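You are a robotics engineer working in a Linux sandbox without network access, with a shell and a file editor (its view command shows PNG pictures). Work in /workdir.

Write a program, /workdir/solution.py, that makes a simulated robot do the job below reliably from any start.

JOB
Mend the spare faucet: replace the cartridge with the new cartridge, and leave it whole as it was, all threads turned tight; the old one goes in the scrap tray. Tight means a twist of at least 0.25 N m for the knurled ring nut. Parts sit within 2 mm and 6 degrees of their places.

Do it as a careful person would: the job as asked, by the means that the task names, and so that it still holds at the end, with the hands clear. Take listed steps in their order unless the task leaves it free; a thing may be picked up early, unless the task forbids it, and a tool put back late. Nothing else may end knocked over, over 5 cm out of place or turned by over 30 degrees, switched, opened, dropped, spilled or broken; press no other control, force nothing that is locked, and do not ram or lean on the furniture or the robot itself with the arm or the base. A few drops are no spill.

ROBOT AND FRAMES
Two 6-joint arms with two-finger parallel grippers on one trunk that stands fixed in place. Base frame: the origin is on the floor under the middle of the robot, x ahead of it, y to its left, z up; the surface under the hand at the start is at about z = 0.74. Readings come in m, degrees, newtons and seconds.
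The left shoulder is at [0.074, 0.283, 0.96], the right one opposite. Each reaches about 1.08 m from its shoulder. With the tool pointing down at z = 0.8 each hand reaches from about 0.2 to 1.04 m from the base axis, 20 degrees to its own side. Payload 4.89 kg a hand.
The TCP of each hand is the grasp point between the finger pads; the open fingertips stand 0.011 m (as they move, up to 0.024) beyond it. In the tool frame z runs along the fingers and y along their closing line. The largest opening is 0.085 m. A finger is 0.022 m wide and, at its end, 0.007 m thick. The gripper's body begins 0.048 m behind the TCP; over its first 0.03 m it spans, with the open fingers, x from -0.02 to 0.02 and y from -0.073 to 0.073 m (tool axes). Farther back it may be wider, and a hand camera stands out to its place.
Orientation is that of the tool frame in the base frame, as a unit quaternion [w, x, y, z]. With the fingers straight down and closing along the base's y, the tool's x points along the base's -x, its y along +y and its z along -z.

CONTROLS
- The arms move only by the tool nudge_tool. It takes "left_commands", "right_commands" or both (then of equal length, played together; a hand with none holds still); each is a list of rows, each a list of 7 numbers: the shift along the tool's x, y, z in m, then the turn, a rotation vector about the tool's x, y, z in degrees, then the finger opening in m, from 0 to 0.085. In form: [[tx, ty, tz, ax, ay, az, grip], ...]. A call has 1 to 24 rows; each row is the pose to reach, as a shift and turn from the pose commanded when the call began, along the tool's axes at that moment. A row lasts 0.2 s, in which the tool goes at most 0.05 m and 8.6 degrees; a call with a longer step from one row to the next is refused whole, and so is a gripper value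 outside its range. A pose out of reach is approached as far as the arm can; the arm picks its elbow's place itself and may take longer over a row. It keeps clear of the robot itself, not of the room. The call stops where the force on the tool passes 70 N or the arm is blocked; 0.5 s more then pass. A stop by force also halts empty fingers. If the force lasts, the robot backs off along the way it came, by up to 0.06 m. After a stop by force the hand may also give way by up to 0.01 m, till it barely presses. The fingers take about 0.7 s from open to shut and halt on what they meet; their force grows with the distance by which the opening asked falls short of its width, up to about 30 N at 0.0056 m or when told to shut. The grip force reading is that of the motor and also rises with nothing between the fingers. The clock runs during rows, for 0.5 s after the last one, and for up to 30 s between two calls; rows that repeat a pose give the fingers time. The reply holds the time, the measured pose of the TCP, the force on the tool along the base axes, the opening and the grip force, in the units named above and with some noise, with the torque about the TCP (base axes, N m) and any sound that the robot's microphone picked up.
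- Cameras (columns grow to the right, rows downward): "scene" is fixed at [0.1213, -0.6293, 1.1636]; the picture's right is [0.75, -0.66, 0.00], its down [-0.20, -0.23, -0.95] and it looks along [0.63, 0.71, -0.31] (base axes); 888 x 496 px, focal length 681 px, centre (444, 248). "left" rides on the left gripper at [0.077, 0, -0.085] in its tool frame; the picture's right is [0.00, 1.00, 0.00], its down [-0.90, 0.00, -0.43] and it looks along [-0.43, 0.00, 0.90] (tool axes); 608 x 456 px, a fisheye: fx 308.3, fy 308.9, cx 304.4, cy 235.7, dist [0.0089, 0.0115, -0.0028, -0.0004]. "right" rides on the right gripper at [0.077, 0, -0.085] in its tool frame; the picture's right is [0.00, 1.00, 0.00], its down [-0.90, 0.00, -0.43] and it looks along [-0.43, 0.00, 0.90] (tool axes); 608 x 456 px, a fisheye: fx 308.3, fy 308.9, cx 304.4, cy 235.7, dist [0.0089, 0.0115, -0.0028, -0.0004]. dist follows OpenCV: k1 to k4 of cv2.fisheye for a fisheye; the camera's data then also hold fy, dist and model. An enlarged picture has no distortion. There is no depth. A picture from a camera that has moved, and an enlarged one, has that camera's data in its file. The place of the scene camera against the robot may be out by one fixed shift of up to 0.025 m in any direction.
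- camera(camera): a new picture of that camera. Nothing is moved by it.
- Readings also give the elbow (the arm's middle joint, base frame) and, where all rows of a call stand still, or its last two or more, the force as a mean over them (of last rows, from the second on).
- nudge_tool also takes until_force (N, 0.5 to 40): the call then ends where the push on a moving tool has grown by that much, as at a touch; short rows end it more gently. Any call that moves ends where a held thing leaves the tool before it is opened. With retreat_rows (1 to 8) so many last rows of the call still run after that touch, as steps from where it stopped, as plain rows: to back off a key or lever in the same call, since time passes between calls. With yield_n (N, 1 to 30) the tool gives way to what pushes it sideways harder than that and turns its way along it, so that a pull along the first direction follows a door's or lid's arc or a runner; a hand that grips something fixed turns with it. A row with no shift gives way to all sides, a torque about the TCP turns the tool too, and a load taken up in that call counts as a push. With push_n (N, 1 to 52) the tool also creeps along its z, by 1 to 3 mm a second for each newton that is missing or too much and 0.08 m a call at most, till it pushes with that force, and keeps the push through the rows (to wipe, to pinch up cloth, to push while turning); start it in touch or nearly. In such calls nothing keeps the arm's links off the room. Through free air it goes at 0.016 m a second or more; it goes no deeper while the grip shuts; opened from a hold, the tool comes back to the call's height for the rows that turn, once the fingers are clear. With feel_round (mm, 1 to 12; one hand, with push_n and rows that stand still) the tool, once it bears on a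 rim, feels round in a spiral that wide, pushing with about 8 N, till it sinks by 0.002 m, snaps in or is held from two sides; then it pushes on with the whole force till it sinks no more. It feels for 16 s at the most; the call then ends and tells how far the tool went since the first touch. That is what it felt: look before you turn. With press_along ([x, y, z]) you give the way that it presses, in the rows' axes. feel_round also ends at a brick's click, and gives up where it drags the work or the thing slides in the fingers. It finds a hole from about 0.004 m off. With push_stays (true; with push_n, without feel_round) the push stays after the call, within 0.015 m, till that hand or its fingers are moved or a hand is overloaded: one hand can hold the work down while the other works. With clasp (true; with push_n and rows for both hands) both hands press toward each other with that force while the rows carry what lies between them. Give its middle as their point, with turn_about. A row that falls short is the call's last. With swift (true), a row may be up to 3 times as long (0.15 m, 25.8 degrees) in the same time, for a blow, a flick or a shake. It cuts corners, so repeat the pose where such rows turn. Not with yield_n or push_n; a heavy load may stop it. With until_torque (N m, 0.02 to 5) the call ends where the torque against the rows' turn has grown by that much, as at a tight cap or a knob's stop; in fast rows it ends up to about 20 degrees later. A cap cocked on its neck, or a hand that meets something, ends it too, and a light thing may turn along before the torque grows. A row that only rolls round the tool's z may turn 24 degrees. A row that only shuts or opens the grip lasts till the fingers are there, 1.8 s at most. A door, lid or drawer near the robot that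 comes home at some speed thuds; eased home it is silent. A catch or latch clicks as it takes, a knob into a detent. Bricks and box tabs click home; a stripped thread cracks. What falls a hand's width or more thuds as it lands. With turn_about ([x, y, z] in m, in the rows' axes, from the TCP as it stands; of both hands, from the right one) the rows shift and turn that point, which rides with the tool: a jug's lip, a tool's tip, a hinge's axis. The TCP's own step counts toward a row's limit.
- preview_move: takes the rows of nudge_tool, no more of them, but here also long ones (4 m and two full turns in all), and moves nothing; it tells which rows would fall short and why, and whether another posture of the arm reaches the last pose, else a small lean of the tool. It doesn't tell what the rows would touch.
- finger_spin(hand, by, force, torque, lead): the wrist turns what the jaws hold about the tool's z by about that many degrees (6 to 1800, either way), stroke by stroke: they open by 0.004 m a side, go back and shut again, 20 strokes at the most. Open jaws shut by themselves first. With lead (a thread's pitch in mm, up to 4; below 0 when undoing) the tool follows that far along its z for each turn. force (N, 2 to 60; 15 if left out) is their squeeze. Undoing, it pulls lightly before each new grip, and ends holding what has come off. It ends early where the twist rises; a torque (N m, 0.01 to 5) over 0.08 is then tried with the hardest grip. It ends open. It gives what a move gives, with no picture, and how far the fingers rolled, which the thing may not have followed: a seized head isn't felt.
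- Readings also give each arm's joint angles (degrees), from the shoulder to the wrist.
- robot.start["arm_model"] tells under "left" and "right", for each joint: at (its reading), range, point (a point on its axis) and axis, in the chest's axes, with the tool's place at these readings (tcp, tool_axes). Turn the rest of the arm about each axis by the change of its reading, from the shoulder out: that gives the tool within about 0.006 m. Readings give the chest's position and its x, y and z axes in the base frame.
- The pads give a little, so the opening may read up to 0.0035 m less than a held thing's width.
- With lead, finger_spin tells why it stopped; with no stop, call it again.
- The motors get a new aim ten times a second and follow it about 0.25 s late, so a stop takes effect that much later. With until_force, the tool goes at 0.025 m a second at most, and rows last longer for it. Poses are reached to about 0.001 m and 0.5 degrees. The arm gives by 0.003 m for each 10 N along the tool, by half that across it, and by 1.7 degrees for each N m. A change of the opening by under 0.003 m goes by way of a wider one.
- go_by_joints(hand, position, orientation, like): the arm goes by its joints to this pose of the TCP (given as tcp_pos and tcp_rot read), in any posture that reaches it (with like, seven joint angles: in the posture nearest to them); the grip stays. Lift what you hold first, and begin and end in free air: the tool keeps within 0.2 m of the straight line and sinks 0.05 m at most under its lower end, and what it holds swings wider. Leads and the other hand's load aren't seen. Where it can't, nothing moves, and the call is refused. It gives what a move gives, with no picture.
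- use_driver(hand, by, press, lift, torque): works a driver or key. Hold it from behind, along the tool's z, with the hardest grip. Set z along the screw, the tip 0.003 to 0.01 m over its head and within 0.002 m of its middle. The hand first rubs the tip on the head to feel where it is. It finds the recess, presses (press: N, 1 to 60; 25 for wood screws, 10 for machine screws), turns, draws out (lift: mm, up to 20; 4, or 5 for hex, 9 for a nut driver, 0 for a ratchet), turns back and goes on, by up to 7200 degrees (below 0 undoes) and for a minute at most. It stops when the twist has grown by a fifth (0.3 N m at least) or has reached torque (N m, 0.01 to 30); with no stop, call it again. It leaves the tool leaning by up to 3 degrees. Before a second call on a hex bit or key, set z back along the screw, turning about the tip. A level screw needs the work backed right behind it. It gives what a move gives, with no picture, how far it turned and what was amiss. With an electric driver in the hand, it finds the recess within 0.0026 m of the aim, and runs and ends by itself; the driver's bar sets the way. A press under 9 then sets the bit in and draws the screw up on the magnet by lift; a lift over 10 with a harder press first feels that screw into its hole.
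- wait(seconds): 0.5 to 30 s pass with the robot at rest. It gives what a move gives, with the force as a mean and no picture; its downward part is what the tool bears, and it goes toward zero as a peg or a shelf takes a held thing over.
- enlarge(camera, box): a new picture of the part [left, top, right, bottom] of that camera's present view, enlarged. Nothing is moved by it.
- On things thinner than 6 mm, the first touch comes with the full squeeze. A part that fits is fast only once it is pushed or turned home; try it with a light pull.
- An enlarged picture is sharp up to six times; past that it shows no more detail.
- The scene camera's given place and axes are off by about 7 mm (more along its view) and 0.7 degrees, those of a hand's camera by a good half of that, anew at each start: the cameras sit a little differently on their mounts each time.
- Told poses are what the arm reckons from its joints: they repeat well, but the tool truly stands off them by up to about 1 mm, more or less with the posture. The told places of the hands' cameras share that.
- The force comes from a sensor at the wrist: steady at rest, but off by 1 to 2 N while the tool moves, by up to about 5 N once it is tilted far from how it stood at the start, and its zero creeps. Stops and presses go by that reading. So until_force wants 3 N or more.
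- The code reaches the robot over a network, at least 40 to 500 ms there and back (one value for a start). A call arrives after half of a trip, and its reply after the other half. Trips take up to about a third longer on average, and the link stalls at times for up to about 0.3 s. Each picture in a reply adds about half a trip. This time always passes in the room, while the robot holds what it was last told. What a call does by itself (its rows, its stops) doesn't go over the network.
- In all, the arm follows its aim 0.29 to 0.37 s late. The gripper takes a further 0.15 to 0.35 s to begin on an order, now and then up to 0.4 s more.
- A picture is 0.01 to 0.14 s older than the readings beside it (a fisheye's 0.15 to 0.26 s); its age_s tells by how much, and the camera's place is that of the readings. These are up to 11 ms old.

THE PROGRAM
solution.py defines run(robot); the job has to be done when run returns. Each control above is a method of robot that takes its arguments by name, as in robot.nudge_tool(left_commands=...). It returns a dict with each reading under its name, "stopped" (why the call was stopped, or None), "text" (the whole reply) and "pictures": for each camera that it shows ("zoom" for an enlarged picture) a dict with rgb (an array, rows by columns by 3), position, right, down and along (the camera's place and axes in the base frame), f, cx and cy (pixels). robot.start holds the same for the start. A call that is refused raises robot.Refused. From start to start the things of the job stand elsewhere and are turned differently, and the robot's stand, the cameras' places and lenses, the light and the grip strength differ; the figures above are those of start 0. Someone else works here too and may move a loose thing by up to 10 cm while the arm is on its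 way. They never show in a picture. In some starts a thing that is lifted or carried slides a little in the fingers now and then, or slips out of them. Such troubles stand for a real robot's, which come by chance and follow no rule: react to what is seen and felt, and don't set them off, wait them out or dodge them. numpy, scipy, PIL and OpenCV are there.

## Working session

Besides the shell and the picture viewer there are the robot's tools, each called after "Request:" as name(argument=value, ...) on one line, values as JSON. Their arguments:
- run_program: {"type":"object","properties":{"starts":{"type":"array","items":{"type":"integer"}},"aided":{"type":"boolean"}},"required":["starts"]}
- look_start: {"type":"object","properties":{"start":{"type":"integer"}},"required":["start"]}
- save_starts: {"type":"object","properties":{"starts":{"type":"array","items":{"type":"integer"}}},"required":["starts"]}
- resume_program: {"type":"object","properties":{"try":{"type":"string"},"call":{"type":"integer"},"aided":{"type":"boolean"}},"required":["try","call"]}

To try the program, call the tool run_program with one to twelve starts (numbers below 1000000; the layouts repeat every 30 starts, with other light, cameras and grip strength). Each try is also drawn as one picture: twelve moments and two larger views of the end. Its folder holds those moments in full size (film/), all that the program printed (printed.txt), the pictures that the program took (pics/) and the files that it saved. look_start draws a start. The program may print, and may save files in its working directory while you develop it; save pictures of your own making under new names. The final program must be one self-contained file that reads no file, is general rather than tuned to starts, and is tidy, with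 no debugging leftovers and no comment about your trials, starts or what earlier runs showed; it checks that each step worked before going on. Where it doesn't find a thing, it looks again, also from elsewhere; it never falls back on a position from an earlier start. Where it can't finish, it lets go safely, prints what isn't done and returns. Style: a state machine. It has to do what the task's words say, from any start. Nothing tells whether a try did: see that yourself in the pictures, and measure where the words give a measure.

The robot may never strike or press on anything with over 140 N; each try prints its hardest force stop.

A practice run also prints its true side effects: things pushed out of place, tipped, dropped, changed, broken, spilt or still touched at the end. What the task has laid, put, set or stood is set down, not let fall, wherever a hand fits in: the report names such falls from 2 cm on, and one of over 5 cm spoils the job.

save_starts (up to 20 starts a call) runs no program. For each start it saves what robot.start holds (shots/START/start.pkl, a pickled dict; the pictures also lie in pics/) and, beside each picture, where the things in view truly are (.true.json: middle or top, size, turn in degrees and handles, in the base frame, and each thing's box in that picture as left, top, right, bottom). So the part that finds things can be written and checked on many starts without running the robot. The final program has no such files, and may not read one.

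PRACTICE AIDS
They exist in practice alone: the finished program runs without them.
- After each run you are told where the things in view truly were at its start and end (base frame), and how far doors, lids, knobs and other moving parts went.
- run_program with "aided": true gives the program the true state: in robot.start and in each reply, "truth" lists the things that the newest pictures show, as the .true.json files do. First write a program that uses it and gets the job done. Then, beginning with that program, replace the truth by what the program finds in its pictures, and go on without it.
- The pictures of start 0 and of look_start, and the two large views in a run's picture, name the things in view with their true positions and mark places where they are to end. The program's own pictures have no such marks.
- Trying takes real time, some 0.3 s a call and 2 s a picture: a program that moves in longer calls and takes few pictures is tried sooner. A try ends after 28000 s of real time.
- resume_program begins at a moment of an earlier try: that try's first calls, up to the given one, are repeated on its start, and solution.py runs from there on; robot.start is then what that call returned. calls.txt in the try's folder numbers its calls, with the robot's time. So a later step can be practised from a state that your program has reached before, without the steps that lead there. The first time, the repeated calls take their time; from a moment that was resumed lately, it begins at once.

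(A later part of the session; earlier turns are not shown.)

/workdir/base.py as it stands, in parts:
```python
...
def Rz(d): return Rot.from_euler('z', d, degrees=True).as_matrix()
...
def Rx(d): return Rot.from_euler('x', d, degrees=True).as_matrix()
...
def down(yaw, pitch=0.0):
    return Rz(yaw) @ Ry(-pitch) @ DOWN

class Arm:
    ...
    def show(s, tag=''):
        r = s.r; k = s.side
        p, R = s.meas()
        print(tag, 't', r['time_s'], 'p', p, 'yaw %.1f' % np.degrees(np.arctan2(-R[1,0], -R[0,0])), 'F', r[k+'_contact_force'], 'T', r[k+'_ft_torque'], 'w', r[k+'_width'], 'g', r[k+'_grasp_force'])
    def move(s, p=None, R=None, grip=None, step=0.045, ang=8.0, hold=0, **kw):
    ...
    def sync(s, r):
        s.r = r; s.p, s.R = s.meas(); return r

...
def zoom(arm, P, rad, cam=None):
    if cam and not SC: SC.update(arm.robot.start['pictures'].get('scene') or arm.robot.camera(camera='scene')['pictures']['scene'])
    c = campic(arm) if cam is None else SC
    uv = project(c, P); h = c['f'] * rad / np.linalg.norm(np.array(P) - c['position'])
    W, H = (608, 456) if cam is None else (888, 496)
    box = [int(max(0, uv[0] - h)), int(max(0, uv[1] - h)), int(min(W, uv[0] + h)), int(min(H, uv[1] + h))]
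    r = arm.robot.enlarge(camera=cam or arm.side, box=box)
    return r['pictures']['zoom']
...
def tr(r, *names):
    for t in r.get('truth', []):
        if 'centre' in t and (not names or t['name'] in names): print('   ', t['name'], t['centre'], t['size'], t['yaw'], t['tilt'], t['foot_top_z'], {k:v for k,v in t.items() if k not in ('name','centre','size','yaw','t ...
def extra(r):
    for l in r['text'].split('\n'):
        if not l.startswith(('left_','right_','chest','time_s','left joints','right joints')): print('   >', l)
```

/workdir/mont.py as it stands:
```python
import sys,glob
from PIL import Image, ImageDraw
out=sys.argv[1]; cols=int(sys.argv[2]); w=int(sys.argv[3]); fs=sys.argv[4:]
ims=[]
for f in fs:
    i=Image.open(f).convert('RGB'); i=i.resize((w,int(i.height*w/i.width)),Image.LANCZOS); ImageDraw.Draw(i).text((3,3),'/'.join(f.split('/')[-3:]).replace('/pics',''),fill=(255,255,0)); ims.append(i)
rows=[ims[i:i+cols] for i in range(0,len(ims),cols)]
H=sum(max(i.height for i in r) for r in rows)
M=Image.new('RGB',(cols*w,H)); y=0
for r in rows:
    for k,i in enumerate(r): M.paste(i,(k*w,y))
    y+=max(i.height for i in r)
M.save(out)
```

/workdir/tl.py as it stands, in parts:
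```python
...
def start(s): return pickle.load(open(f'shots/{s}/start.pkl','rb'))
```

Request:
resume_program(try="runs/009_start1", call=20, aided=true)

```text
start 1: the program ran to its end; ended at 153 s after 23 calls; force stops 0; side effects: none; picture: runs/010_start1/film.png
truly, at the start (base frame, m): spare faucet middle [0.712, 0.016, 0.796], turned -100.0 degrees; new cartridge middle [0.792, 0.4, 0.779], turned 143.0 degrees; faucet dome middle [0.754, 0.008, 0.857], turned -100.0 degrees; faucet lever middle [0.721, 0.014, 0.889], turned -100.0 degrees; cartridge middle [0.754, 0.008, 0.859], turned -100.0 degrees; scrap tray top [0.865, -0.271, 0.744], turned -68.0 degrees
truly, at the end (base frame, m): spare faucet middle [0.712, 0.016, 0.796], turned -100.0 degrees; new cartridge middle [0.792, 0.4, 0.779], turned 143.0 degrees; knurled ring nut middle [0.754, 0.008, 0.858], turned -12.0 degrees; faucet dome middle [0.519, 0.099, 0.757], turned -90.0 degrees; faucet lever middle [0.387, 0.2, 0.751], turned -90.0 degrees; cartridge middle [0.754, 0.008, 0.859], turned -100.0 degrees; scrap tray top [0.865, -0.271, 0.744], turned -68.0 degrees; spare faucet leaflet middle [0.974, 0.053, 0.873], turned -79.0 degrees; scrap tray middle [0.865, -0.271, 0.75], turned -68.0 degrees
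      ! t 36.7 p [0.7538 0.007  0.9287] yaw -10.0 F [-0.3, 0.1, -0.3] T [-0.04, -0.07, 0.02] w 0.0524 g 41.3
   > heard: pop
up t 36.7 p [0.7538 0.007  0.9287] yaw -10.0 F [-0.3, 0.1, -0.3] T [-0.04, -0.07, 0.02] w 0.0524 g 41.3
      ! t 44.1 p [0.5194 0.099  0.7677] yaw 0.1 F [0.0, 0.0, 0.8] T [-0.01, 0.0, 0.02] w 0.0524 g 41.4
   > stopped in row 12 (left hand): the force on the tool changed by as much as was asked; the commanded pose now lies on the row's line, as far along as the tool got
down t 44.1 p [0.5194 0.099  0.7677] yaw 0.1 F [0.0, 0.0, 0.8] T [-0.01, 0.0, 0.02] w 0.0524 g 41.4
open t 45.9 p [0.5194 0.099  0.7677] yaw 0.1 F [-0.2, 0.0, 0.8] T [-0.04, -0.02, 0.03] w 0.0704 g 0.0
    faucet dome [0.519, 0.099, 0.757] [0.052, 0.052, 0.033] -90.0 0 [0.74, 0.773] {}
at nut t 53.5 p [0.7535 0.0083 0.8691] yaw -10.3 F [0.1, -0.2, 0.6] T [0.0, 0.01, 0.04] w 0.0652 g 0.1
grip t 55.5 p [0.7535 0.0081 0.8692] yaw -10.3 F [0.2, -2.8, 0.7] T [0.39, -0.3, -0.12] w 0.0472 g 42.1
spin t 90.1 p [0.7537 0.008  0.8703] yaw 79.3 F [-0.2, -0.1, -0.1] T [-0.05, -0.01, 0.03] w 0.0704 g 0.0
   > fingers rolled: -270.0
   > strokes: 4
    spare faucet [0.712, 0.016, 0.796] [0.17, 0.175, 0.112] -100.0 0 [0.74, 0.852] {}
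    knurled ring nut [0.754, 0.008, 0.856] [0.047, 0.047, 0.018] 169.0 0 [0.847, 0.865] {}
spin t 126.0 p [0.7534 0.0082 0.8712] yaw -11.3 F [-0.3, -0.4, 0.1] T [0.01, -0.03, 0.04] w 0.0704 g 0.1
   > fingers rolled: -270.0
   > strokes: 3
    spare faucet [0.712, 0.016, 0.796] [0.17, 0.175, 0.112] -100.0 0 [0.74, 0.852] {}
    knurled ring nut [0.754, 0.008, 0.857] [0.047, 0.047, 0.018] 79.0 0 [0.848, 0.866] {}
spin t 152.3 p [0.7537 0.0081 0.8724] yaw 78.2 F [-0.4, 0.4, 0.1] T [-0.08, -0.06, 0.04] w 0.0704 g 0.1
   > fingers rolled: -270.0
   > strokes: 3
    spare faucet [0.712, 0.016, 0.796] [0.17, 0.175, 0.112] -100.0 0 [0.74, 0.852] {}
    knurled ring nut [0.754, 0.008, 0.858] [0.047, 0.047, 0.018] -12.0 0 [0.849, 0.867] {}
```

```bash
cd /workdir; python3 mont.py pics/m.png 3 500 $(ls runs/010_start1/pics/*zoom.png); tail -12 runs/010_start1/calls.txt
cat > e.py <<'E'
def roll(A, deg, dz=0.0, grip=None, rate=24, **kw):
    n = math.ceil(abs(deg)/rate)
    if grip is not None: A.grip = grip
    rows = [[0,0,dz*i/n,0,0,deg*i/n,A.grip] for i in range(1,n+1)]
    A.r = A.robot.nudge_tool(**{A.side+'_commands': rows}, **kw)
    if A.r['stopped'] or 'push_n' in kw: A.sync(A.r); extra(A.r)
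    else:
        A.p = A.p + A.R[:,2]*dz; A.R = A.R @ Rz(deg)
        extra(A.r)
def run(robot):
    L, R = Arm(robot, 'left'), Arm(robot, 'right'); L.grip=0
    c = np.array([0.754,0.008]); yaw = -10
    print(robot.start['text'])
    roll(L, 120, grip=0.06); L.show('back')
    for i in range(4):
        L.move(grip=0); L.show('grip')
        roll(L, -270, dz=-0.0015*270/360); L.show('undo'); print(L.r["left joints allow a turn about the tool's z of"])
        r = robot.camera(camera='left'); tr(r,'knurled ring nut','spare faucet')
        p0 = L.p.copy()
        L.move(p0+[0,0,0.002], hold=2); L.show('pull')
        if L.r['left_contact_force'][2] > -2: break
        L.move(p0); L.move(grip=0.058); L.show('open')
        roll(L, 270); L.show('back')
    r = robot.camera(camera='left'); tr(r,'knurled ring nut','spare faucet')
E
cat base.py e.py > solution.py
```

```text
32 53.5 s nudge_tool
33 55.5 s nudge_tool
34 55.6 s enlarge
35 55.7 s camera
36 55.8 s enlarge
37 90.1 s finger_spin
38 90.2 s camera
39 126.0 s finger_spin
40 126.1 s camera
41 152.3 s finger_spin
42 152.4 s camera
43 152.6 s enlarge
```

View /workdir/pics/m.png

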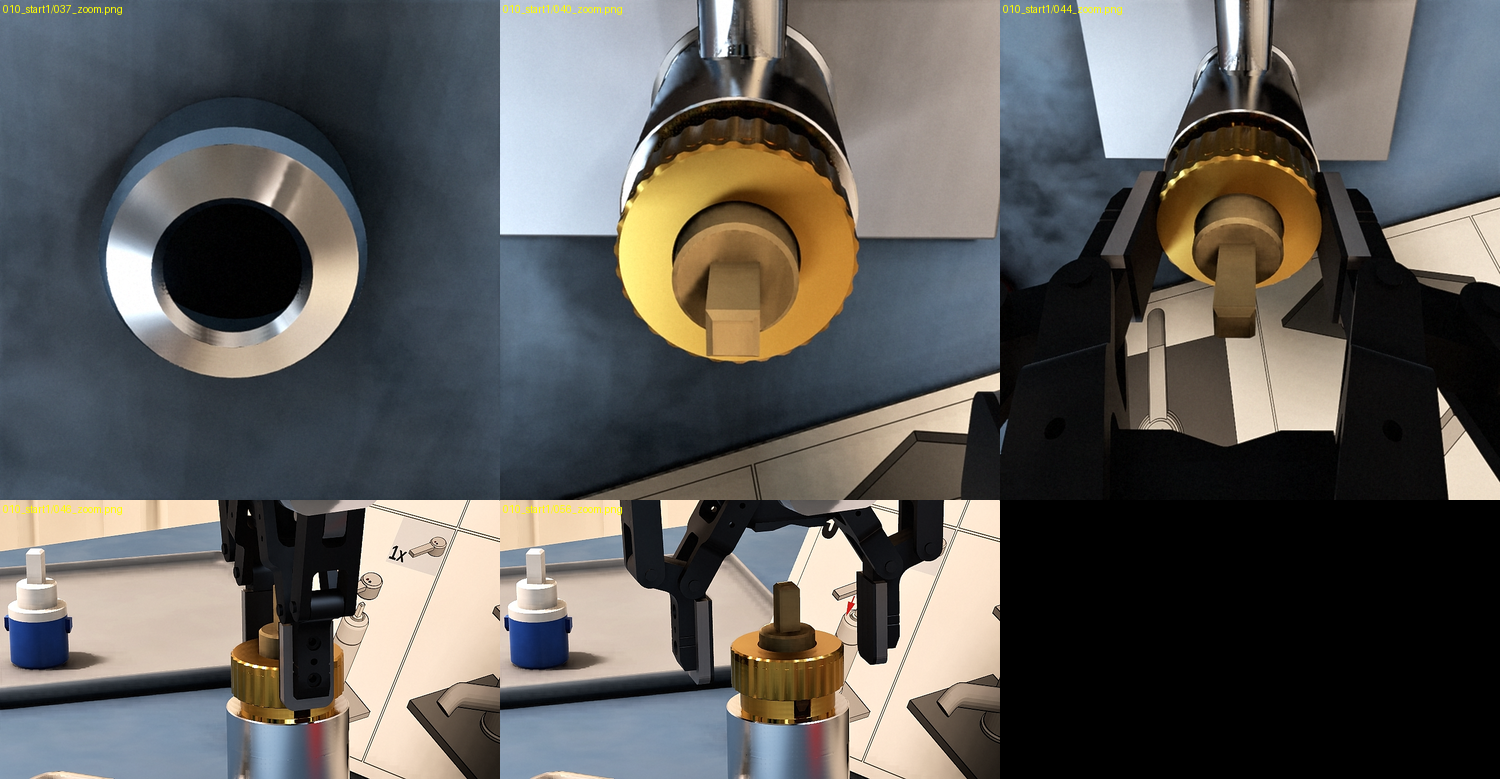

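```bash
cd /workdir; sed -i 's/roll(L, 120, grip=0.06)/roll(L, 230, grip=0.06)/' e.py; cat base.py e.py > solution.py
```

```text
(no output)
```

Request:
resume_program(try="runs/010_start1", call=41, aided=true)

```text
start 1: the program ran to its end; ended at 175 s after 13 calls; force stops 0; side effects: mixer nut is still touched; picture: runs/011_start1/film.png
truly, at the start (base frame, m): spare faucet middle [0.712, 0.016, 0.796], turned -100.0 degrees; new cartridge middle [0.792, 0.4, 0.779], turned 143.0 degrees; faucet dome middle [0.754, 0.008, 0.857], turned -100.0 degrees; faucet lever middle [0.721, 0.014, 0.889], turned -100.0 degrees; cartridge middle [0.754, 0.008, 0.859], turned -100.0 degrees; scrap tray top [0.865, -0.271, 0.744], turned -68.0 degrees
truly, at the end (base frame, m): spare faucet middle [0.712, 0.016, 0.796], turned -100.0 degrees; new cartridge middle [0.792, 0.4, 0.779], turned 143.0 degrees; knurled ring nut middle [0.754, 0.008, 0.862], turned 167.0 degrees; faucet dome middle [0.519, 0.099, 0.757], turned -90.0 degrees; faucet lever middle [0.387, 0.2, 0.751], turned -90.0 degrees; cartridge middle [0.754, 0.008, 0.859], turned -100.0 degrees; scrap tray top [0.865, -0.271, 0.744], turned -68.0 degrees; spare faucet leaflet middle [0.974, 0.053, 0.873], turned -79.0 degrees; scrap tray middle [0.865, -0.271, 0.75], turned -68.0 degrees
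time_s: 152.3
left_tcp_pos: [0.7536, 0.008, 0.8724]
left_tcp_rot: [0.0, -0.631, 0.775, -0.004]
left_contact_force: [-0.4, 0.4, 0.1]
left_mean force: [-0.37, 0.2, 0.16]
left_ft_torque: [-0.08, -0.06, 0.04]
left_width: 0.0704
left_grasp_force: 0.2
left_joint angles: [21.1, 49.2, 0.0, 59.3, 108.9, 89.8, 99.3]
left_elbow: [0.3581, 0.2977, 1.2377]
right_tcp_pos: [0.5498, -0.3499, 1.0498]
right_tcp_rot: [0.001, 0.0, 1.0, 0.0]
right_contact_force: [-0.1, 0.5, 0.4]
right_mean force: [-0.26, 0.5, 0.49]
right_ft_torque: [-0.06, -0.04, 0.0]
right_width: 0.0851
right_grasp_force: 0.1
right_joint angles: [-7.6, -0.6, 0.0, 104.4, 103.8, 90.0, -7.6]
right_elbow: [0.056, -0.412, 1.385]
chest position: [-0.0001, 0.0, 0.9599]
chest axes: [[1.0, 0.0, 0.0], [0.0, 1.0, 0.0], [0.0, 0.0, 1.0]]
fingers rolled: -270.0
strokes: 3
back t 155.1 p [0.7536 0.0081 0.8723] yaw -151.9 F [-0.6, -0.1, 0.2] T [-0.01, -0.07, 0.06] w 0.0605 g 0.1
grip t 157.3 p [0.7536 0.008  0.8725] yaw -151.8 F [-0.5, 0.0, 0.5] T [-0.01, -0.08, 0.06] w 0.0475 g 41.6
undo t 160.7 p [0.7537 0.0077 0.8735] yaw 118.2 F [0.5, -0.2, 0.1] T [-0.06, 0.06, 0.01] w 0.0475 g 40.3
[310.0, -30.0]
    spare faucet [0.712, 0.016, 0.796] [0.17, 0.175, 0.112] -100.0 0 [0.74, 0.852] {}
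    knurled ring nut [0.754, 0.008, 0.859] [0.047, 0.047, 0.018] -103.0 0 [0.85, 0.868] {}
pull t 162.2 p [0.7537 0.0077 0.8735] yaw 118.3 F [-0.4, -0.3, -4.8] T [-0.04, -0.07, 0.04] w 0.0475 g 40.9
open t 165.0 p [0.7537 0.0077 0.8736] yaw 118.2 F [-0.4, -0.1, 0.2] T [-0.04, -0.04, 0.06] w 0.0576 g 0.0
back t 168.2 p [0.7539 0.0078 0.8735] yaw -151.6 F [-0.4, -0.1, 0.1] T [-0.01, -0.06, 0.05] w 0.058 g 0.1
grip t 170.2 p [0.7538 0.008  0.8737] yaw -151.6 F [-0.2, -0.1, -0.1] T [-0.02, -0.03, 0.05] w 0.0475 g 41.5
undo t 173.5 p [0.7536 0.008  0.874 ] yaw 118.2 F [-0.3, 0.2, -0.2] T [-0.1, -0.01, 0.03] w 0.0475 g 41.6
[310.0, -30.0]
    spare faucet [0.712, 0.016, 0.796] [0.17, 0.175, 0.112] -100.0 0 [0.74, 0.852] {}
    knurled ring nut [0.754, 0.008, 0.86] [0.047, 0.047, 0.018] 167.0 1 [0.85, 0.869] {}
pull t 175.0 p [0.7535 0.0081 0.8761] yaw 118.2 F [-0.2, 0.1, -0.8] T [-0.07, -0.02, 0.04] w 0.0475 g 41.6
    spare faucet [0.712, 0.016, 0.796] [0.17, 0.175, 0.112] -100.0 0 [0.74, 0.852] {}
    knurled ring nut [0.754, 0.008, 0.862] [0.047, 0.047, 0.018] 167.0 1 [0.852, 0.871] {}
```

```bash
cd /workdir; tail -3 runs/011_start1/calls.txt; python3 - <<'E'
e=open('e.py').read()
open('base.py','a').write(e[:e.index('def run')])
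E
cat > e.py <<'E'
def run(robot):
    L, R = Arm(robot, 'left'), Arm(robot, 'right'); L.grip=0
    c = np.array([0.754,0.008]); yaw = -10
    ax = lambda z: np.array([c[0], c[1], z])
    L.move(L.p+[0,0,0.055], step=0.02); L.show('up')
    roll(L, 118)
    zoom(L, L.p+[0,0,-0.012], 0.05)
    L.move([0.52,0.0,0.93], down(0), step=0.03); L.move([0.52,0.0,0.77], step=0.03); 
    L.move([0.52,0.0,0.757], step=0.001, until_force=4); L.show('down')
    L.move(grip=0.065); L.show('open')
    L.move(L.p+[0,0,0.1]); r = robot.camera(camera='left'); tr(r,'knurled ring nut'); zoom(L,[0.52,0.0,0.76],0.05)
    L.move(L.p+[0,0,0.1]);
    L.move(ax(0.95), down(yaw), grip=0.03, hold=2); zoom(L, ax(0.86), 0.05)
    L.move(ax(0.899), step=0.02, hold=1); L.show('at stem')
    L.move(grip=0.0); L.show('grip')
    zoom(L, ax(0.87), 0.05)
    for i in range(4):
        L.move(L.p+[0,0,0.002]); L.show('pull')
    L.move(L.p+[0,0,0.05], step=0.01); L.show('up')
    zoom(L, L.p+[0,0,-0.04], 0.07)
    zoom(L, ax(0.88), 0.07, 'scene')
    L.move([0.6,-0.1,0.96], step=0.03); L.move([0.6,-0.1,0.825], step=0.03); 
    L.move([0.6,-0.1,0.805], step=0.001, until_force=4); L.show('down')
    L.move(grip=0.04); L.move(L.p+[0,0,0.15]);
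    L.move(ax(0.93)+[0.05,0,0], down(0), hold=1); r = robot.camera(camera='left'); tr(r); zoom(L, ax(0.85), 0.045)
E
cat base.py e.py > solution.py
```

```text
52 173.6 s camera
53 175.0 s nudge_tool
54 175.1 s camera
```

Request:
resume_program(try="runs/011_start1", call=53, aided=true)

```text
start 1: the program ran to its end; ended at 214 s after 32 calls; force stops 0; side effects: none; picture: runs/012_start1/film.png
truly, at the start (base frame, m): spare faucet middle [0.712, 0.016, 0.796], turned -100.0 degrees; new cartridge middle [0.792, 0.4, 0.779], turned 143.0 degrees; faucet dome middle [0.754, 0.008, 0.857], turned -100.0 degrees; faucet lever middle [0.721, 0.014, 0.889], turned -100.0 degrees; cartridge middle [0.754, 0.008, 0.859], turned -100.0 degrees; scrap tray top [0.865, -0.271, 0.744], turned -68.0 degrees
truly, at the end (base frame, m): spare faucet middle [0.712, 0.016, 0.796], turned -100.0 degrees; new cartridge middle [0.792, 0.4, 0.779], turned 143.0 degrees; knurled ring nut middle [0.52, 0.0, 0.749], turned 49.0 degrees; faucet dome middle [0.519, 0.099, 0.757], turned -90.0 degrees; faucet lever middle [0.387, 0.2, 0.751], turned -90.0 degrees; cartridge middle [0.6, -0.1, 0.775], turned -100.0 degrees; scrap tray top [0.865, -0.271, 0.744], turned -68.0 degrees; spare faucet leaflet middle [0.974, 0.053, 0.873], turned -79.0 degrees; scrap tray middle [0.865, -0.271, 0.75], turned -68.0 degrees
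up t 176.3 p [0.7536 0.0084 0.9316] yaw 118.3 F [-0.3, 0.2, -1.1] T [-0.07, -0.05, 0.04] w 0.0475 g 41.7
      ! t 185.1 p [ 0.5198 -0.0005  0.7635] yaw 0.1 F [-0.2, 0.0, 0.8] T [0.01, -0.02, 0.05] w 0.0475 g 41.4
   > stopped in row 10 (left hand): the force on the tool changed by as much as was asked; the commanded pose now lies on the row's line, as far along as the tool got
down t 185.1 p [ 0.5198 -0.0005  0.7635] yaw 0.1 F [-0.2, 0.0, 0.8] T [0.01, -0.02, 0.05] w 0.0475 g 41.4
open t 186.5 p [ 0.5198 -0.0004  0.7635] yaw 0.1 F [-0.4, 0.1, 0.5] T [-0.03, -0.04, 0.03] w 0.0648 g 0.1
    knurled ring nut [0.52, 0.0, 0.749] [0.047, 0.047, 0.018] 49.0 0 [0.74, 0.758] {}
at stem t 193.5 p [0.7542 0.0082 0.8988] yaw -10.1 F [-0.9, 0.0, 0.8] T [-0.02, -0.11, 0.04] w 0.0295 g 0.0
grip t 195.1 p [0.7543 0.0082 0.8989] yaw -10.1 F [-0.5, 0.1, 0.9] T [-0.01, -0.06, 0.04] w 0.0092 g 41.7
pull t 196.2 p [0.7542 0.0082 0.9008] yaw -10.1 F [-0.3, 0.0, -0.7] T [-0.02, -0.02, 0.04] w 0.0092 g 41.9
pull t 197.1 p [0.7541 0.0082 0.9026] yaw -10.1 F [-0.4, 0.3, -0.9] T [-0.07, -0.04, 0.04] w 0.0092 g 41.5
pull t 198.1 p [0.7544 0.0081 0.9046] yaw -10.1 F [-0.3, 0.1, -0.6] T [-0.06, -0.03, 0.04] w 0.0088 g 42.0
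pull t 199.1 p [0.7544 0.0082 0.9064] yaw -10.1 F [-0.5, 0.0, -0.8] T [-0.07, -0.03, 0.04] w 0.0088 g 41.2
up t 200.8 p [0.7542 0.0082 0.9565] yaw -10.1 F [-0.7, 0.2, -0.5] T [-0.08, -0.1, 0.04] w 0.0088 g 41.4
      ! t 208.5 p [ 0.6004 -0.0998  0.8149] yaw -10.1 F [-0.8, 0.0, 1.5] T [0.04, -0.07, 0.04] w 0.0088 g 42.1
   > stopped in row 14 (left hand): the force on the tool changed by as much as was asked; the commanded pose now lies on the row's line, as far along as the tool got
down t 208.5 p [ 0.6004 -0.0998  0.8149] yaw -10.1 F [-0.8, 0.0, 1.5] T [0.04, -0.07, 0.04] w 0.0088 g 42.1
    spare faucet [0.712, 0.016, 0.796] [0.17, 0.175, 0.112] -100.0 0 [0.74, 0.852] {}
    new cartridge [0.792, 0.4, 0.779] [0.04, 0.035, 0.07] 143.0 0 [0.744, 0.814] {}
    knurled ring nut [0.52, 0.0, 0.749] [0.047, 0.047, 0.018] 49.0 0 [0.74, 0.758] {}
    faucet dome [0.519, 0.099, 0.757] [0.052, 0.052, 0.033] -90.0 0 [0.74, 0.773] {}
    faucet lever [0.387, 0.2, 0.751] [0.044, 0.11, 0.022] -90.0 0 [0.74, 0.762] {}
    cartridge [0.6, -0.1, 0.775] [0.04, 0.035, 0.07] -100.0 0 [0.74, 0.81] {}
    spare faucet leaflet [0.974, 0.053, 0.873] [0.42, 0.193, 0.265] -79.0 0 [0.74, 1.005] {}
    scrap tray [0.865, -0.271, 0.75] [0.13, 0.11, 0.02] -68.0 0 [0.74, 0.76] {}
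```

```bash
cd /workdir; python3 mont.py pics/m.png 4 480 $(ls runs/012_start1/pics/*zoom.png)
```

```text
(no output)
```

View /workdir/pics/m.png

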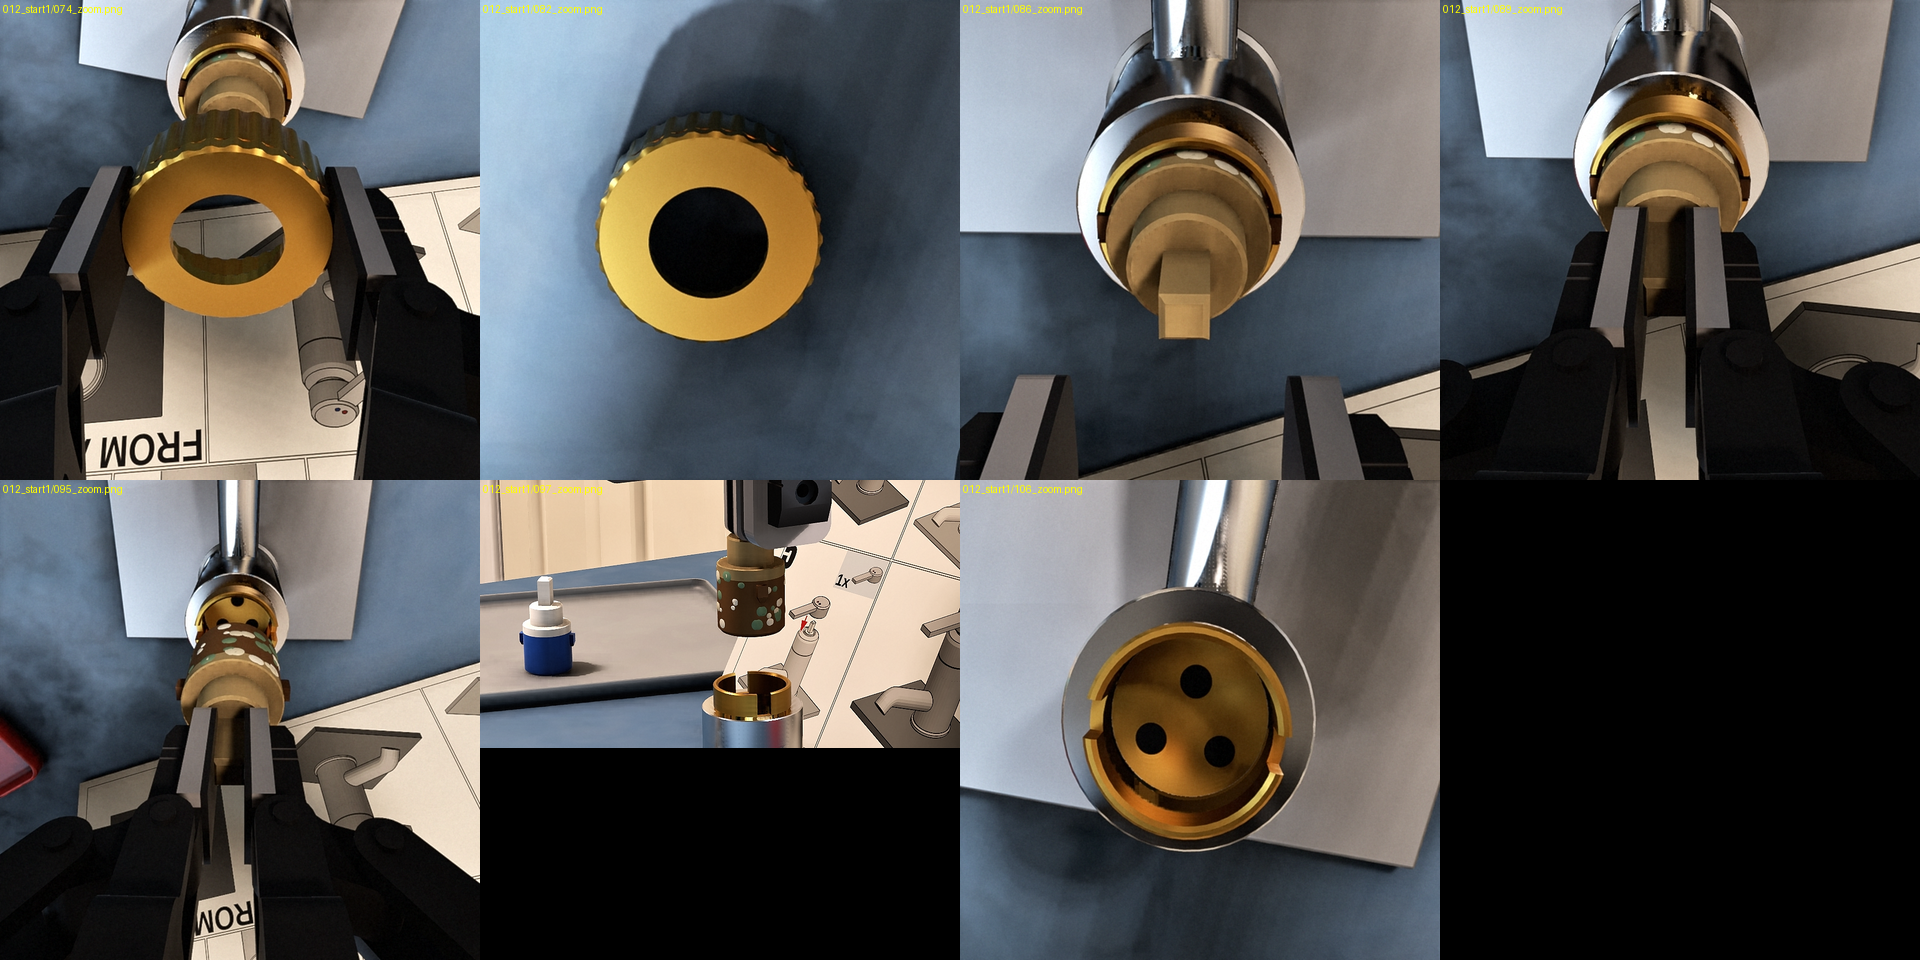

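```bash
cd /workdir; tail -3 runs/012_start1/calls.txt; cat > e.py <<'E'
def run(robot):
    L, R = Arm(robot, 'left'), Arm(robot, 'right'); L.grip=0.04
    c = np.array([0.754,0.008]); yaw = -10
    ax = lambda z: np.array([c[0], c[1], z])
    L.move(L.p+[0,0,0.03])
    L.move([0.792,0.4,0.95], down(53), grip=0.03); L.move([0.792,0.4,0.819], step=0.03, hold=1)
    L.move(grip=0.0); L.show('grip')
    L.move(L.p+[0,0,0.14], step=0.03); zoom(L, L.p+[0,0,-0.04], 0.05)
    L.move([0.55,0.15,1.1], Rx(-60)@down(0), step=0.03); L.show('tilted')
    P = L.p + L.R[:,2]*0.075
    R.move([0.5,-0.15,1.0], Rx(70)@down(0)); R.show()
    zoom(R, P, 0.04)
    L.move([0.55,0.15,1.0], down(0), step=0.03)
    R.move([0.55,-0.35,1.05], down(0))
    L.move(ax(0.95), down(yaw), step=0.03); zoom(L, L.p+[0,0,-0.04], 0.05)
    r = robot.camera(camera='left'); tr(r,'new cartridge')
    L.move(ax(0.932), step=0.01)
    for k in range(2):
        L.move(L.p-[0,0,0.02], step=0.001, until_force=5); L.show('in')
        if L.r['stopped']: break
    r = robot.camera(camera='left'); tr(r,'new cartridge')
E
cat base.py e.py > solution.py
```

```text
83 213.6 s nudge_tool
84 213.7 s camera
85 213.8 s enlarge
```

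Request:
resume_program(try="runs/012_start1", call=83, aided=true)

```text
start 1: the program ran to its end; ended at 247 s after 18 calls; force stops 0; side effects: mixer cartridge is still touched; picture: runs/013_start1/film.png
truly, at the start (base frame, m): spare faucet middle [0.712, 0.016, 0.796], turned -100.0 degrees; new cartridge middle [0.792, 0.4, 0.779], turned 143.0 degrees; faucet dome middle [0.754, 0.008, 0.857], turned -100.0 degrees; faucet lever middle [0.721, 0.014, 0.889], turned -100.0 degrees; cartridge middle [0.754, 0.008, 0.859], turned -100.0 degrees; scrap tray top [0.865, -0.271, 0.744], turned -68.0 degrees
truly, at the end (base frame, m): spare faucet middle [0.712, 0.016, 0.796], turned -100.0 degrees; new cartridge middle [0.754, 0.008, 0.859], turned 80.0 degrees; knurled ring nut middle [0.52, 0.0, 0.749], turned 49.0 degrees; faucet dome middle [0.519, 0.099, 0.757], turned -90.0 degrees; faucet lever middle [0.387, 0.2, 0.751], turned -90.0 degrees; cartridge middle [0.6, -0.1, 0.775], turned -100.0 degrees; scrap tray top [0.865, -0.271, 0.744], turned -68.0 degrees; spare faucet leaflet middle [0.974, 0.053, 0.873], turned -79.0 degrees; scrap tray middle [0.865, -0.271, 0.75], turned -68.0 degrees
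grip t 220.6 p [0.7906 0.4001 0.8199] yaw 53.3 F [-0.5, 0.0, 0.5] T [-0.01, -0.06, 0.04] w 0.0088 g 41.8
tilted t 225.9 p [0.5505 0.149  1.1012] yaw 0.5 F [2.8, 3.7, -0.8] T [-0.24, 0.26, -0.29] w 0.0088 g 41.9
 t 228.7 p [ 0.5001 -0.1501  1.0007] yaw 0.0 F [-0.9, -3.3, -1.1] T [0.5, -0.11, -0.19] w 0.0851 g 0.0
    new cartridge [0.755, 0.008, 0.909] [0.04, 0.035, 0.07] 80.0 0 [0.874, 0.944] {}
in t 242.5 p [0.7539 0.0079 0.9128] yaw -9.9 F [-0.5, -0.1, 0.1] T [-0.03, -0.04, 0.03] w 0.0088 g 41.3
      ! t 246.5 p [0.7537 0.0078 0.8998] yaw -9.9 F [-0.7, 0.3, 0.9] T [-0.04, -0.06, 0.03] w 0.0088 g 41.8
   > stopped in row 17 (left hand): the force on the tool changed by as much as was asked; the commanded pose now lies on the row's line, as far along as the tool got
in t 246.5 p [0.7537 0.0078 0.8998] yaw -9.9 F [-0.7, 0.3, 0.9] T [-0.04, -0.06, 0.03] w 0.0088 g 41.8
    new cartridge [0.754, 0.008, 0.859] [0.04, 0.035, 0.07] 80.0 0 [0.824, 0.894] {}
```

```bash
cd /workdir; python3 mont.py pics/m.png 3 480 $(ls runs/013_start1/pics/*zoom.png); tail -3 runs/013_start1/calls.txt
```

```text
99 242.5 s nudge_tool
100 246.5 s nudge_tool
101 246.5 s camera
```

View /workdir/pics/m.png

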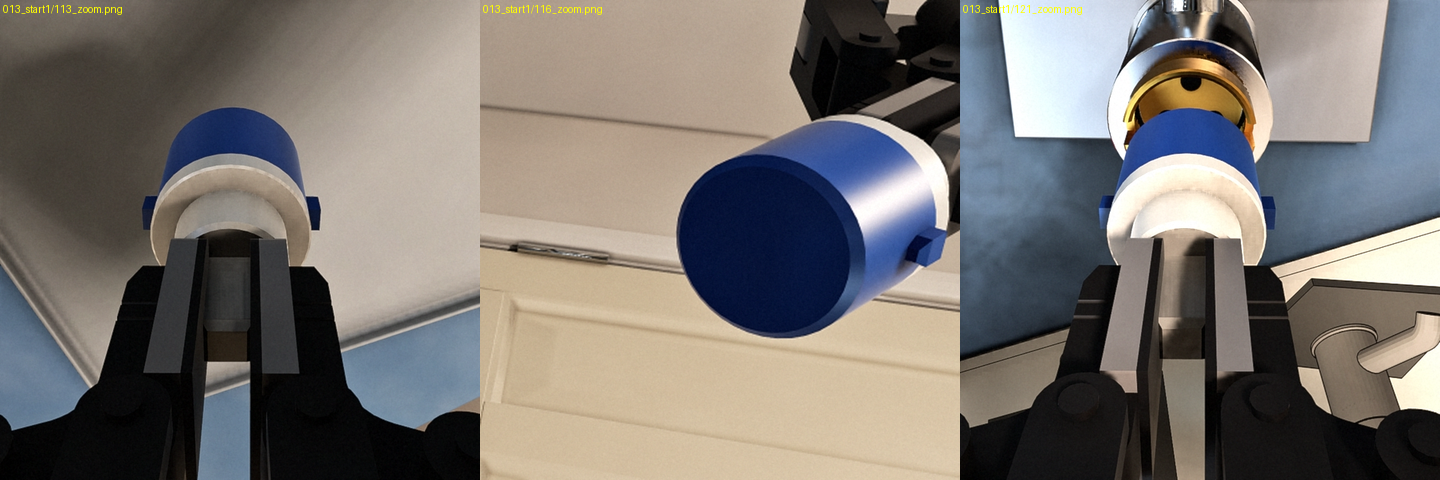

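```bash
cd /workdir; cat > e.py <<'E'
def run(robot):
    L, R = Arm(robot, 'left'), Arm(robot, 'right'); L.grip=0.0
    c = np.array([0.754,0.008]); yaw = -10
    ax = lambda z: np.array([c[0], c[1], z])
    L.move(L.p-[0,0,0.004], step=0.002, hold=2); L.show('press')
    L.move(L.p+[0,0,0.004], grip=0.0); 
    L.move(grip=0.03); L.move(L.p+[0,0,0.06])
    L.move([0.52,0,0.93], down(0), grip=0.065); L.move([0.52,0,0.763], hold=1); L.move(grip=0.0); L.show('grip')
    L.move(L.p+[0,0,0.17], step=0.03); L.move(ax(0.93), down(0), step=0.03); roll(L, -115)
    L.move(ax(0.885), step=0.01, until_force=5)
    L.move(ax(0.868), step=0.001, until_force=4); L.show('on collar')
    r = robot.camera(camera='left'); tr(r,'knurled ring nut','spare faucet')
    L.move(L.p-[0,0,0.0015], hold=2); L.show('press')
    for i in range(5):
        roll(L, 270, dz=0.0015*270/360, rate=18, until_torque=0.2); L.show('screw'); stop = L.r['stopped']
        r = robot.camera(camera='left'); tr(r,'knurled ring nut','spare faucet')
        if stop: break
        L.move(grip=0.058); roll(L, -270); L.move(grip=0); L.show('grip')
    for i in range(12):
        roll(L, 3); L.move(hold=2); L.show('tighten')
        if abs(L.r['left_ft_torque'][2])>0.5: break
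    r = robot.camera(camera='left'); tr(r,'knurled ring nut','spare faucet')
E
cat base.py e.py > solution.py
```

```text
(no output)
```

Request:
resume_program(try="runs/013_start1", call=100, aided=true)

```text
start 1: the program ran to its end; ended at 320 s after 41 calls; force stops 0; side effects: mixer nut is still touched; picture: runs/014_start1/film.png
truly, at the start (base frame, m): spare faucet middle [0.712, 0.016, 0.796], turned -100.0 degrees; new cartridge middle [0.792, 0.4, 0.779], turned 143.0 degrees; faucet dome middle [0.754, 0.008, 0.857], turned -100.0 degrees; faucet lever middle [0.721, 0.014, 0.889], turned -100.0 degrees; cartridge middle [0.754, 0.008, 0.859], turned -100.0 degrees; scrap tray top [0.865, -0.271, 0.744], turned -68.0 degrees
truly, at the end (base frame, m): spare faucet middle [0.712, 0.016, 0.796], turned -101.0 degrees; new cartridge middle [0.754, 0.008, 0.859], turned 80.0 degrees; knurled ring nut middle [0.754, 0.008, 0.855], turned 136.0 degrees; faucet dome middle [0.519, 0.099, 0.757], turned -90.0 degrees; faucet lever middle [0.387, 0.2, 0.751], turned -90.0 degrees; cartridge middle [0.6, -0.1, 0.775], turned -100.0 degrees; scrap tray top [0.865, -0.271, 0.744], turned -68.0 degrees; spare faucet leaflet middle [0.974, 0.053, 0.873], turned -79.0 degrees; scrap tray middle [0.865, -0.271, 0.75], turned -68.0 degrees
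047, 0.047, 0.018] 163.0 0 [0.85, 0.868] {}
press t 270.8 p [0.7538 0.008  0.8741] yaw 114.7 F [-4.1, 2.4, 2.9] T [-0.02, -0.03, 0.04] w 0.0475 g 41.6
screw t 274.6 p [0.7537 0.0079 0.8728] yaw -154.8 F [-4.3, 2.3, 2.4] T [-0.07, -0.04, 0.08] w 0.0475 g 40.7
    spare faucet [0.712, 0.016, 0.796] [0.17, 0.175, 0.112] -100.0 0 [0.74, 0.852] {}
    knurled ring nut [0.754, 0.008, 0.858] [0.047, 0.047, 0.018] -107.0 0 [0.849, 0.867] {}
grip t 281.9 p [0.754  0.0073 0.8719] yaw 114.9 F [-2.1, -2.3, 0.1] T [-0.03, -0.06, 0.07] w 0.0475 g 40.8
screw t 285.7 p [0.7544 0.0084 0.8706] yaw -154.7 F [-0.1, -0.2, 0.4] T [-0.09, 0.01, 0.09] w 0.0472 g 40.7
    spare faucet [0.712, 0.016, 0.796] [0.17, 0.175, 0.112] -100.0 0 [0.74, 0.852] {}
    knurled ring nut [0.754, 0.008, 0.857] [0.047, 0.047, 0.018] -17.0 0 [0.848, 0.866] {}
grip t 292.4 p [0.7538 0.0082 0.8708] yaw 114.7 F [-3.6, 2.1, 0.5] T [-0.06, 0.05, 0.03] w 0.0472 g 41.4
screw t 296.1 p [0.7536 0.0079 0.8697] yaw -154.9 F [-2.2, 1.3, 0.1] T [0.02, 0.02, 0.07] w 0.0472 g 40.8
    spare faucet [0.712, 0.016, 0.796] [0.17, 0.175, 0.112] -100.0 0 [0.74, 0.852] {}
    knurled ring nut [0.754, 0.008, 0.856] [0.047, 0.047, 0.018] 72.0 0 [0.847, 0.865] {}
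grip t 303.4 p [0.7541 0.0076 0.8694] yaw 115.0 F [-2.4, -2.2, 1.2] T [0.04, 0.25, 0.07] w 0.0472 g 40.6
screw t 307.2 p [0.7542 0.0082 0.8684] yaw -154.8 F [1.0, -1.9, 0.4] T [-0.15, -0.34, 0.1] w 0.0472 g 40.7
    spare faucet [0.712, 0.016, 0.796] [0.17, 0.175, 0.112] -100.0 0 [0.74, 0.852] {}
    knurled ring nut [0.754, 0.008, 0.855] [0.047, 0.047, 0.018] 162.0 0 [0.846, 0.864] {}
grip t 314.2 p [0.7539 0.008  0.8685] yaw 114.9 F [-0.7, 0.1, 1.4] T [0.05, 0.33, 0.02] w 0.0472 g 40.9
   > stopped in row 3 (left hand): the torque grew by the amount asked; the commanded pose is now the measured one
screw t 315.3 p [0.754  0.0078 0.8684] yaw 94.9 F [-0.7, 0.6, 0.1] T [-0.11, -0.09, -0.9] w 0.0475 g 41.8
    spare faucet [0.712, 0.016, 0.796] [0.17, 0.175, 0.112] -101.0 0 [0.74, 0.852] {}
    knurled ring nut [0.754, 0.008, 0.855] [0.047, 0.047, 0.018] 136.0 0 [0.846, 0.864] {}
tighten t 317.8 p [0.7539 0.008  0.8684] yaw 94.9 F [-1.0, 1.1, 2.2] T [-0.07, 0.53, -0.19] w 0.0475 g 41.5
tighten t 320.1 p [0.7539 0.0081 0.8683] yaw 92.1 F [4.4, -0.8, 0.7] T [-0.17, -0.17, 0.52] w 0.0472 g 40.9
    spare faucet [0.712, 0.016, 0.796] [0.17, 0.175, 0.112] -101.0 0 [0.74, 0.852] {}
    knurled ring nut [0.754, 0.008, 0.855] [0.047, 0.047, 0.018] 136.0 0 [0.846, 0.864] {}
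```

```bash
cd /workdir; head -12 runs/014_start1/printed.txt; tail -14 runs/014_start1/calls.txt; cat > e.py <<'E'
def run(robot):
    L, R = Arm(robot, 'left'), Arm(robot, 'right'); L.grip=0.0
    print(robot.start['text'])
    def sample(n=3):
        print('      ', [robot.wait(seconds=0.5)['left_ft_torque'] for i in range(n)])
    L.show('start'); sample()
    roll(L, 24, rate=1.5, until_torque=0.15); L.show('snug'); sample()
    r = robot.camera(camera='left'); tr(r,'knurled ring nut','spare faucet')
    for i in range(8):
        roll(L, 1); L.show('tighten'); sample(2)
    r = robot.camera(camera='left'); tr(r,'knurled ring nut','spare faucet')
    L.move(grip=0.06); L.show('open')
    r = robot.camera(camera='left'); tr(r,'knurled ring nut','spare faucet')
E
cat base.py e.py > solution.py
```

```text
press t 248.0 p [0.7538 0.0076 0.8996] yaw -9.9 F [-4.2, 2.0, 8.1] T [0.02, 0.05, 0.04] w 0.0088 g 41.5
grip t 257.5 p [0.5205 0.0002 0.7637] yaw -0.2 F [-0.4, 0.4, 0.3] T [-0.07, -0.04, 0.02] w 0.0475 g 41.6
      ! t 269.3 p [0.7538 0.008  0.8741] yaw 114.7 F [-0.8, 0.2, 0.6] T [-0.04, -0.11, 0.04] w 0.0475 g 41.2
   > stopped in row 13 (left hand): the force on the tool changed by as much as was asked; the commanded pose now lies on the row's line, as far along as the tool got
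on collar t 269.3 p [0.7538 0.008  0.8741] yaw 114.7 F [-0.8, 0.2, 0.6] T [-0.04, -0.11, 0.04] w 0.0475 g 41.2
    spare faucet [0.712, 0.016, 0.796] [0.17, 0.175, 0.112] -100.0 0 [0.74, 0.852] {}
    knurled ring nut [0.754, 0.008, 0.859] [0.047, 0.047, 0.018] 163.0 0 [0.85, 0.868] {}
press t 270.8 p [0.7538 0.008  0.8741] yaw 114.7 F [-4.1, 2.4, 2.9] T [-0.02, -0.03, 0.04] w 0.0475 g 41.6
screw t 274.6 p [0.7537 0.0079 0.8728] yaw -154.8 F [-4.3, 2.3, 2.4] T [-0.07, -0.04, 0.08] w 0.0475 g 40.7
    spare faucet [0.712, 0.016, 0.796] [0.17, 0.175, 0.112] -100.0 0 [0.74, 0.852] {}
    knurled ring nut [0.754, 0.008, 0.858] [0.047, 0.047, 0.018] -107.0 0 [0.849, 0.867] {}
grip t 281.9 p [0.754  0.0073 0.8719] yaw 114.9 F [-2.1, -2.3, 0.1] T [-0.03, -0.06, 0.07] w 0.0475 g 40.8
128 301.2 s nudge_tool
129 303.4 s nudge_tool
130 307.2 s nudge_tool
131 307.3 s camera
132 308.7 s nudge_tool
133 311.8 s nudge_tool
134 314.2 s nudge_tool
135 315.3 s nudge_tool
136 315.4 s camera
137 316.4 s nudge_tool
138 317.8 s nudge_tool
139 318.8 s nudge_tool
140 320.1 s nudge_tool
141 320.2 s camera
```

Request:
resume_program(try="runs/014_start1", call=134, aided=true)

```text
start 1: the program ran to its end; ended at 352 s after 35 calls; force stops 0; side effects: none; picture: runs/015_start1/film.png
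truly, at the start (base frame, m): spare faucet middle [0.712, 0.016, 0.796], turned -100.0 degrees; new cartridge middle [0.792, 0.4, 0.779], turned 143.0 degrees; faucet dome middle [0.754, 0.008, 0.857], turned -100.0 degrees; faucet lever middle [0.721, 0.014, 0.889], turned -100.0 degrees; cartridge middle [0.754, 0.008, 0.859], turned -100.0 degrees; scrap tray top [0.865, -0.271, 0.744], turned -68.0 degrees
truly, at the end (base frame, m): spare faucet middle [0.711, 0.016, 0.796], turned -101.0 degrees; new cartridge middle [0.753, 0.007, 0.859], turned 79.0 degrees; knurled ring nut middle [0.753, 0.008, 0.855], turned 147.0 degrees; faucet dome middle [0.519, 0.099, 0.757], turned -90.0 degrees; faucet lever middle [0.387, 0.2, 0.751], turned -90.0 degrees; cartridge middle [0.6, -0.1, 0.775], turned -100.0 degrees; scrap tray top [0.865, -0.271, 0.744], turned -68.0 degrees; spare faucet leaflet middle [0.974, 0.053, 0.873], turned -79.0 degrees; scrap tray middle [0.865, -0.271, 0.75], turned -68.0 degrees
bout the tool's z of: [310.0, -40.0]
chest position: [-0.0001, 0.0, 0.9599]
chest axes: [[1.0, 0.0, 0.0], [0.0, 1.0, 0.0], [0.0, 0.0, 1.0]]
start t 314.2 p [0.7538 0.0078 0.8683] yaw 114.9 F [-0.7, 0.1, 1.4] T [0.05, 0.33, 0.02] w 0.0472 g 40.2
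       [[-0.06, -0.47, 0.13], [-0.14, 0.1, 0.04], [-0.04, 0.19, 0.02]]
   > stopped in row 6 (left hand): the torque grew by the amount asked; the commanded pose is now the measured one
snug t 319.9 p [0.7538 0.0078 0.8683] yaw 107.2 F [-0.4, 0.1, 0.7] T [-0.01, -0.7, -0.05] w 0.0472 g 40.9
       [[-0.21, -0.28, 0.21], [-0.21, -0.28, 0.23], [-0.21, -0.28, 0.26]]
    spare faucet [0.712, 0.016, 0.796] [0.17, 0.175, 0.112] -100.0 0 [0.74, 0.852] {}
    knurled ring nut [0.754, 0.008, 0.855] [0.047, 0.047, 0.018] 154.0 0 [0.846, 0.864] {}
tighten t 324.3 p [0.7538 0.0078 0.8681] yaw 107.1 F [-3.7, 0.2, 3.2] T [0.18, -0.13, 0.16] w 0.0472 g 40.5
       [[0.11, -0.16, 0.0], [0.12, -0.15, -0.01]]
tighten t 327.4 p [0.7538 0.0078 0.868 ] yaw 106.3 F [-3.9, 0.1, 3.5] T [0.19, -0.03, 0.12] w 0.0472 g 40.6
       [[0.2, -0.09, 0.04], [0.14, -0.1, -0.02]]
tighten t 330.5 p [0.7538 0.0078 0.8678] yaw 105.3 F [-3.2, 0.2, 0.6] T [0.14, 0.02, 0.27] w 0.0472 g 40.7
       [[0.18, 0.01, 0.09], [0.22, -0.1, 0.03]]
tighten t 333.6 p [0.7538 0.0078 0.8679] yaw 104.4 F [-5.1, 0.4, 2.0] T [0.24, -0.43, 0.29] w 0.0472 g 41.3
       [[0.21, -0.47, 0.11], [0.22, -0.39, 0.06]]
tighten t 337.7 p [0.7537 0.0079 0.868 ] yaw 103.3 F [1.6, -0.6, -3.1] T [-0.18, 0.54, 0.32] w 0.0472 g 40.8
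       [[-0.26, 0.08, 0.37], [-0.35, 0.13, 0.34]]
tighten t 340.9 p [0.7535 0.0077 0.8681] yaw 102.2 F [-5.3, -0.2, 0.1] T [0.1, 0.08, 0.18] w 0.0472 g 41.1
       [[0.18, -0.01, 0.12], [0.17, 0.02, 0.09]]
tighten t 344.0 p [0.7531 0.0075 0.8679] yaw 101.4 F [-6.2, -2.3, 0.0] T [0.21, -0.07, 0.39] w 0.0472 g 40.9
       [[0.17, -0.02, 0.24], [0.13, -0.01, 0.2]]
tighten t 347.1 p [0.753  0.0075 0.8681] yaw 100.3 F [-6.1, -1.7, 0.6] T [0.06, 0.0, 0.45] w 0.0472 g 41.4
       [[0.14, 0.02, 0.25], [0.01, 0.64, 0.23]]
    spare faucet [0.711, 0.016, 0.796] [0.17, 0.175, 0.112] -101.0 0 [0.74, 0.852] {}
    knurled ring nut [0.753, 0.008, 0.855] [0.047, 0.047, 0.018] 147.0 0 [0.846, 0.864] {}
open t 352.1 p [0.7531 0.0076 0.8674] yaw 99.9 F [0.2, 0.2, 0.5] T [-0.06, 0.03, 0.03] w 0.0605 g 0.1
    spare faucet [0.711, 0.016, 0.796] [0.17, 0.175, 0.112] -101.0 0 [0.74, 0.852] {}
    knurled ring nut [0.753, 0.008, 0.855] [0.047, 0.047, 0.018] 147.0 0 [0.846, 0.864] {}
```

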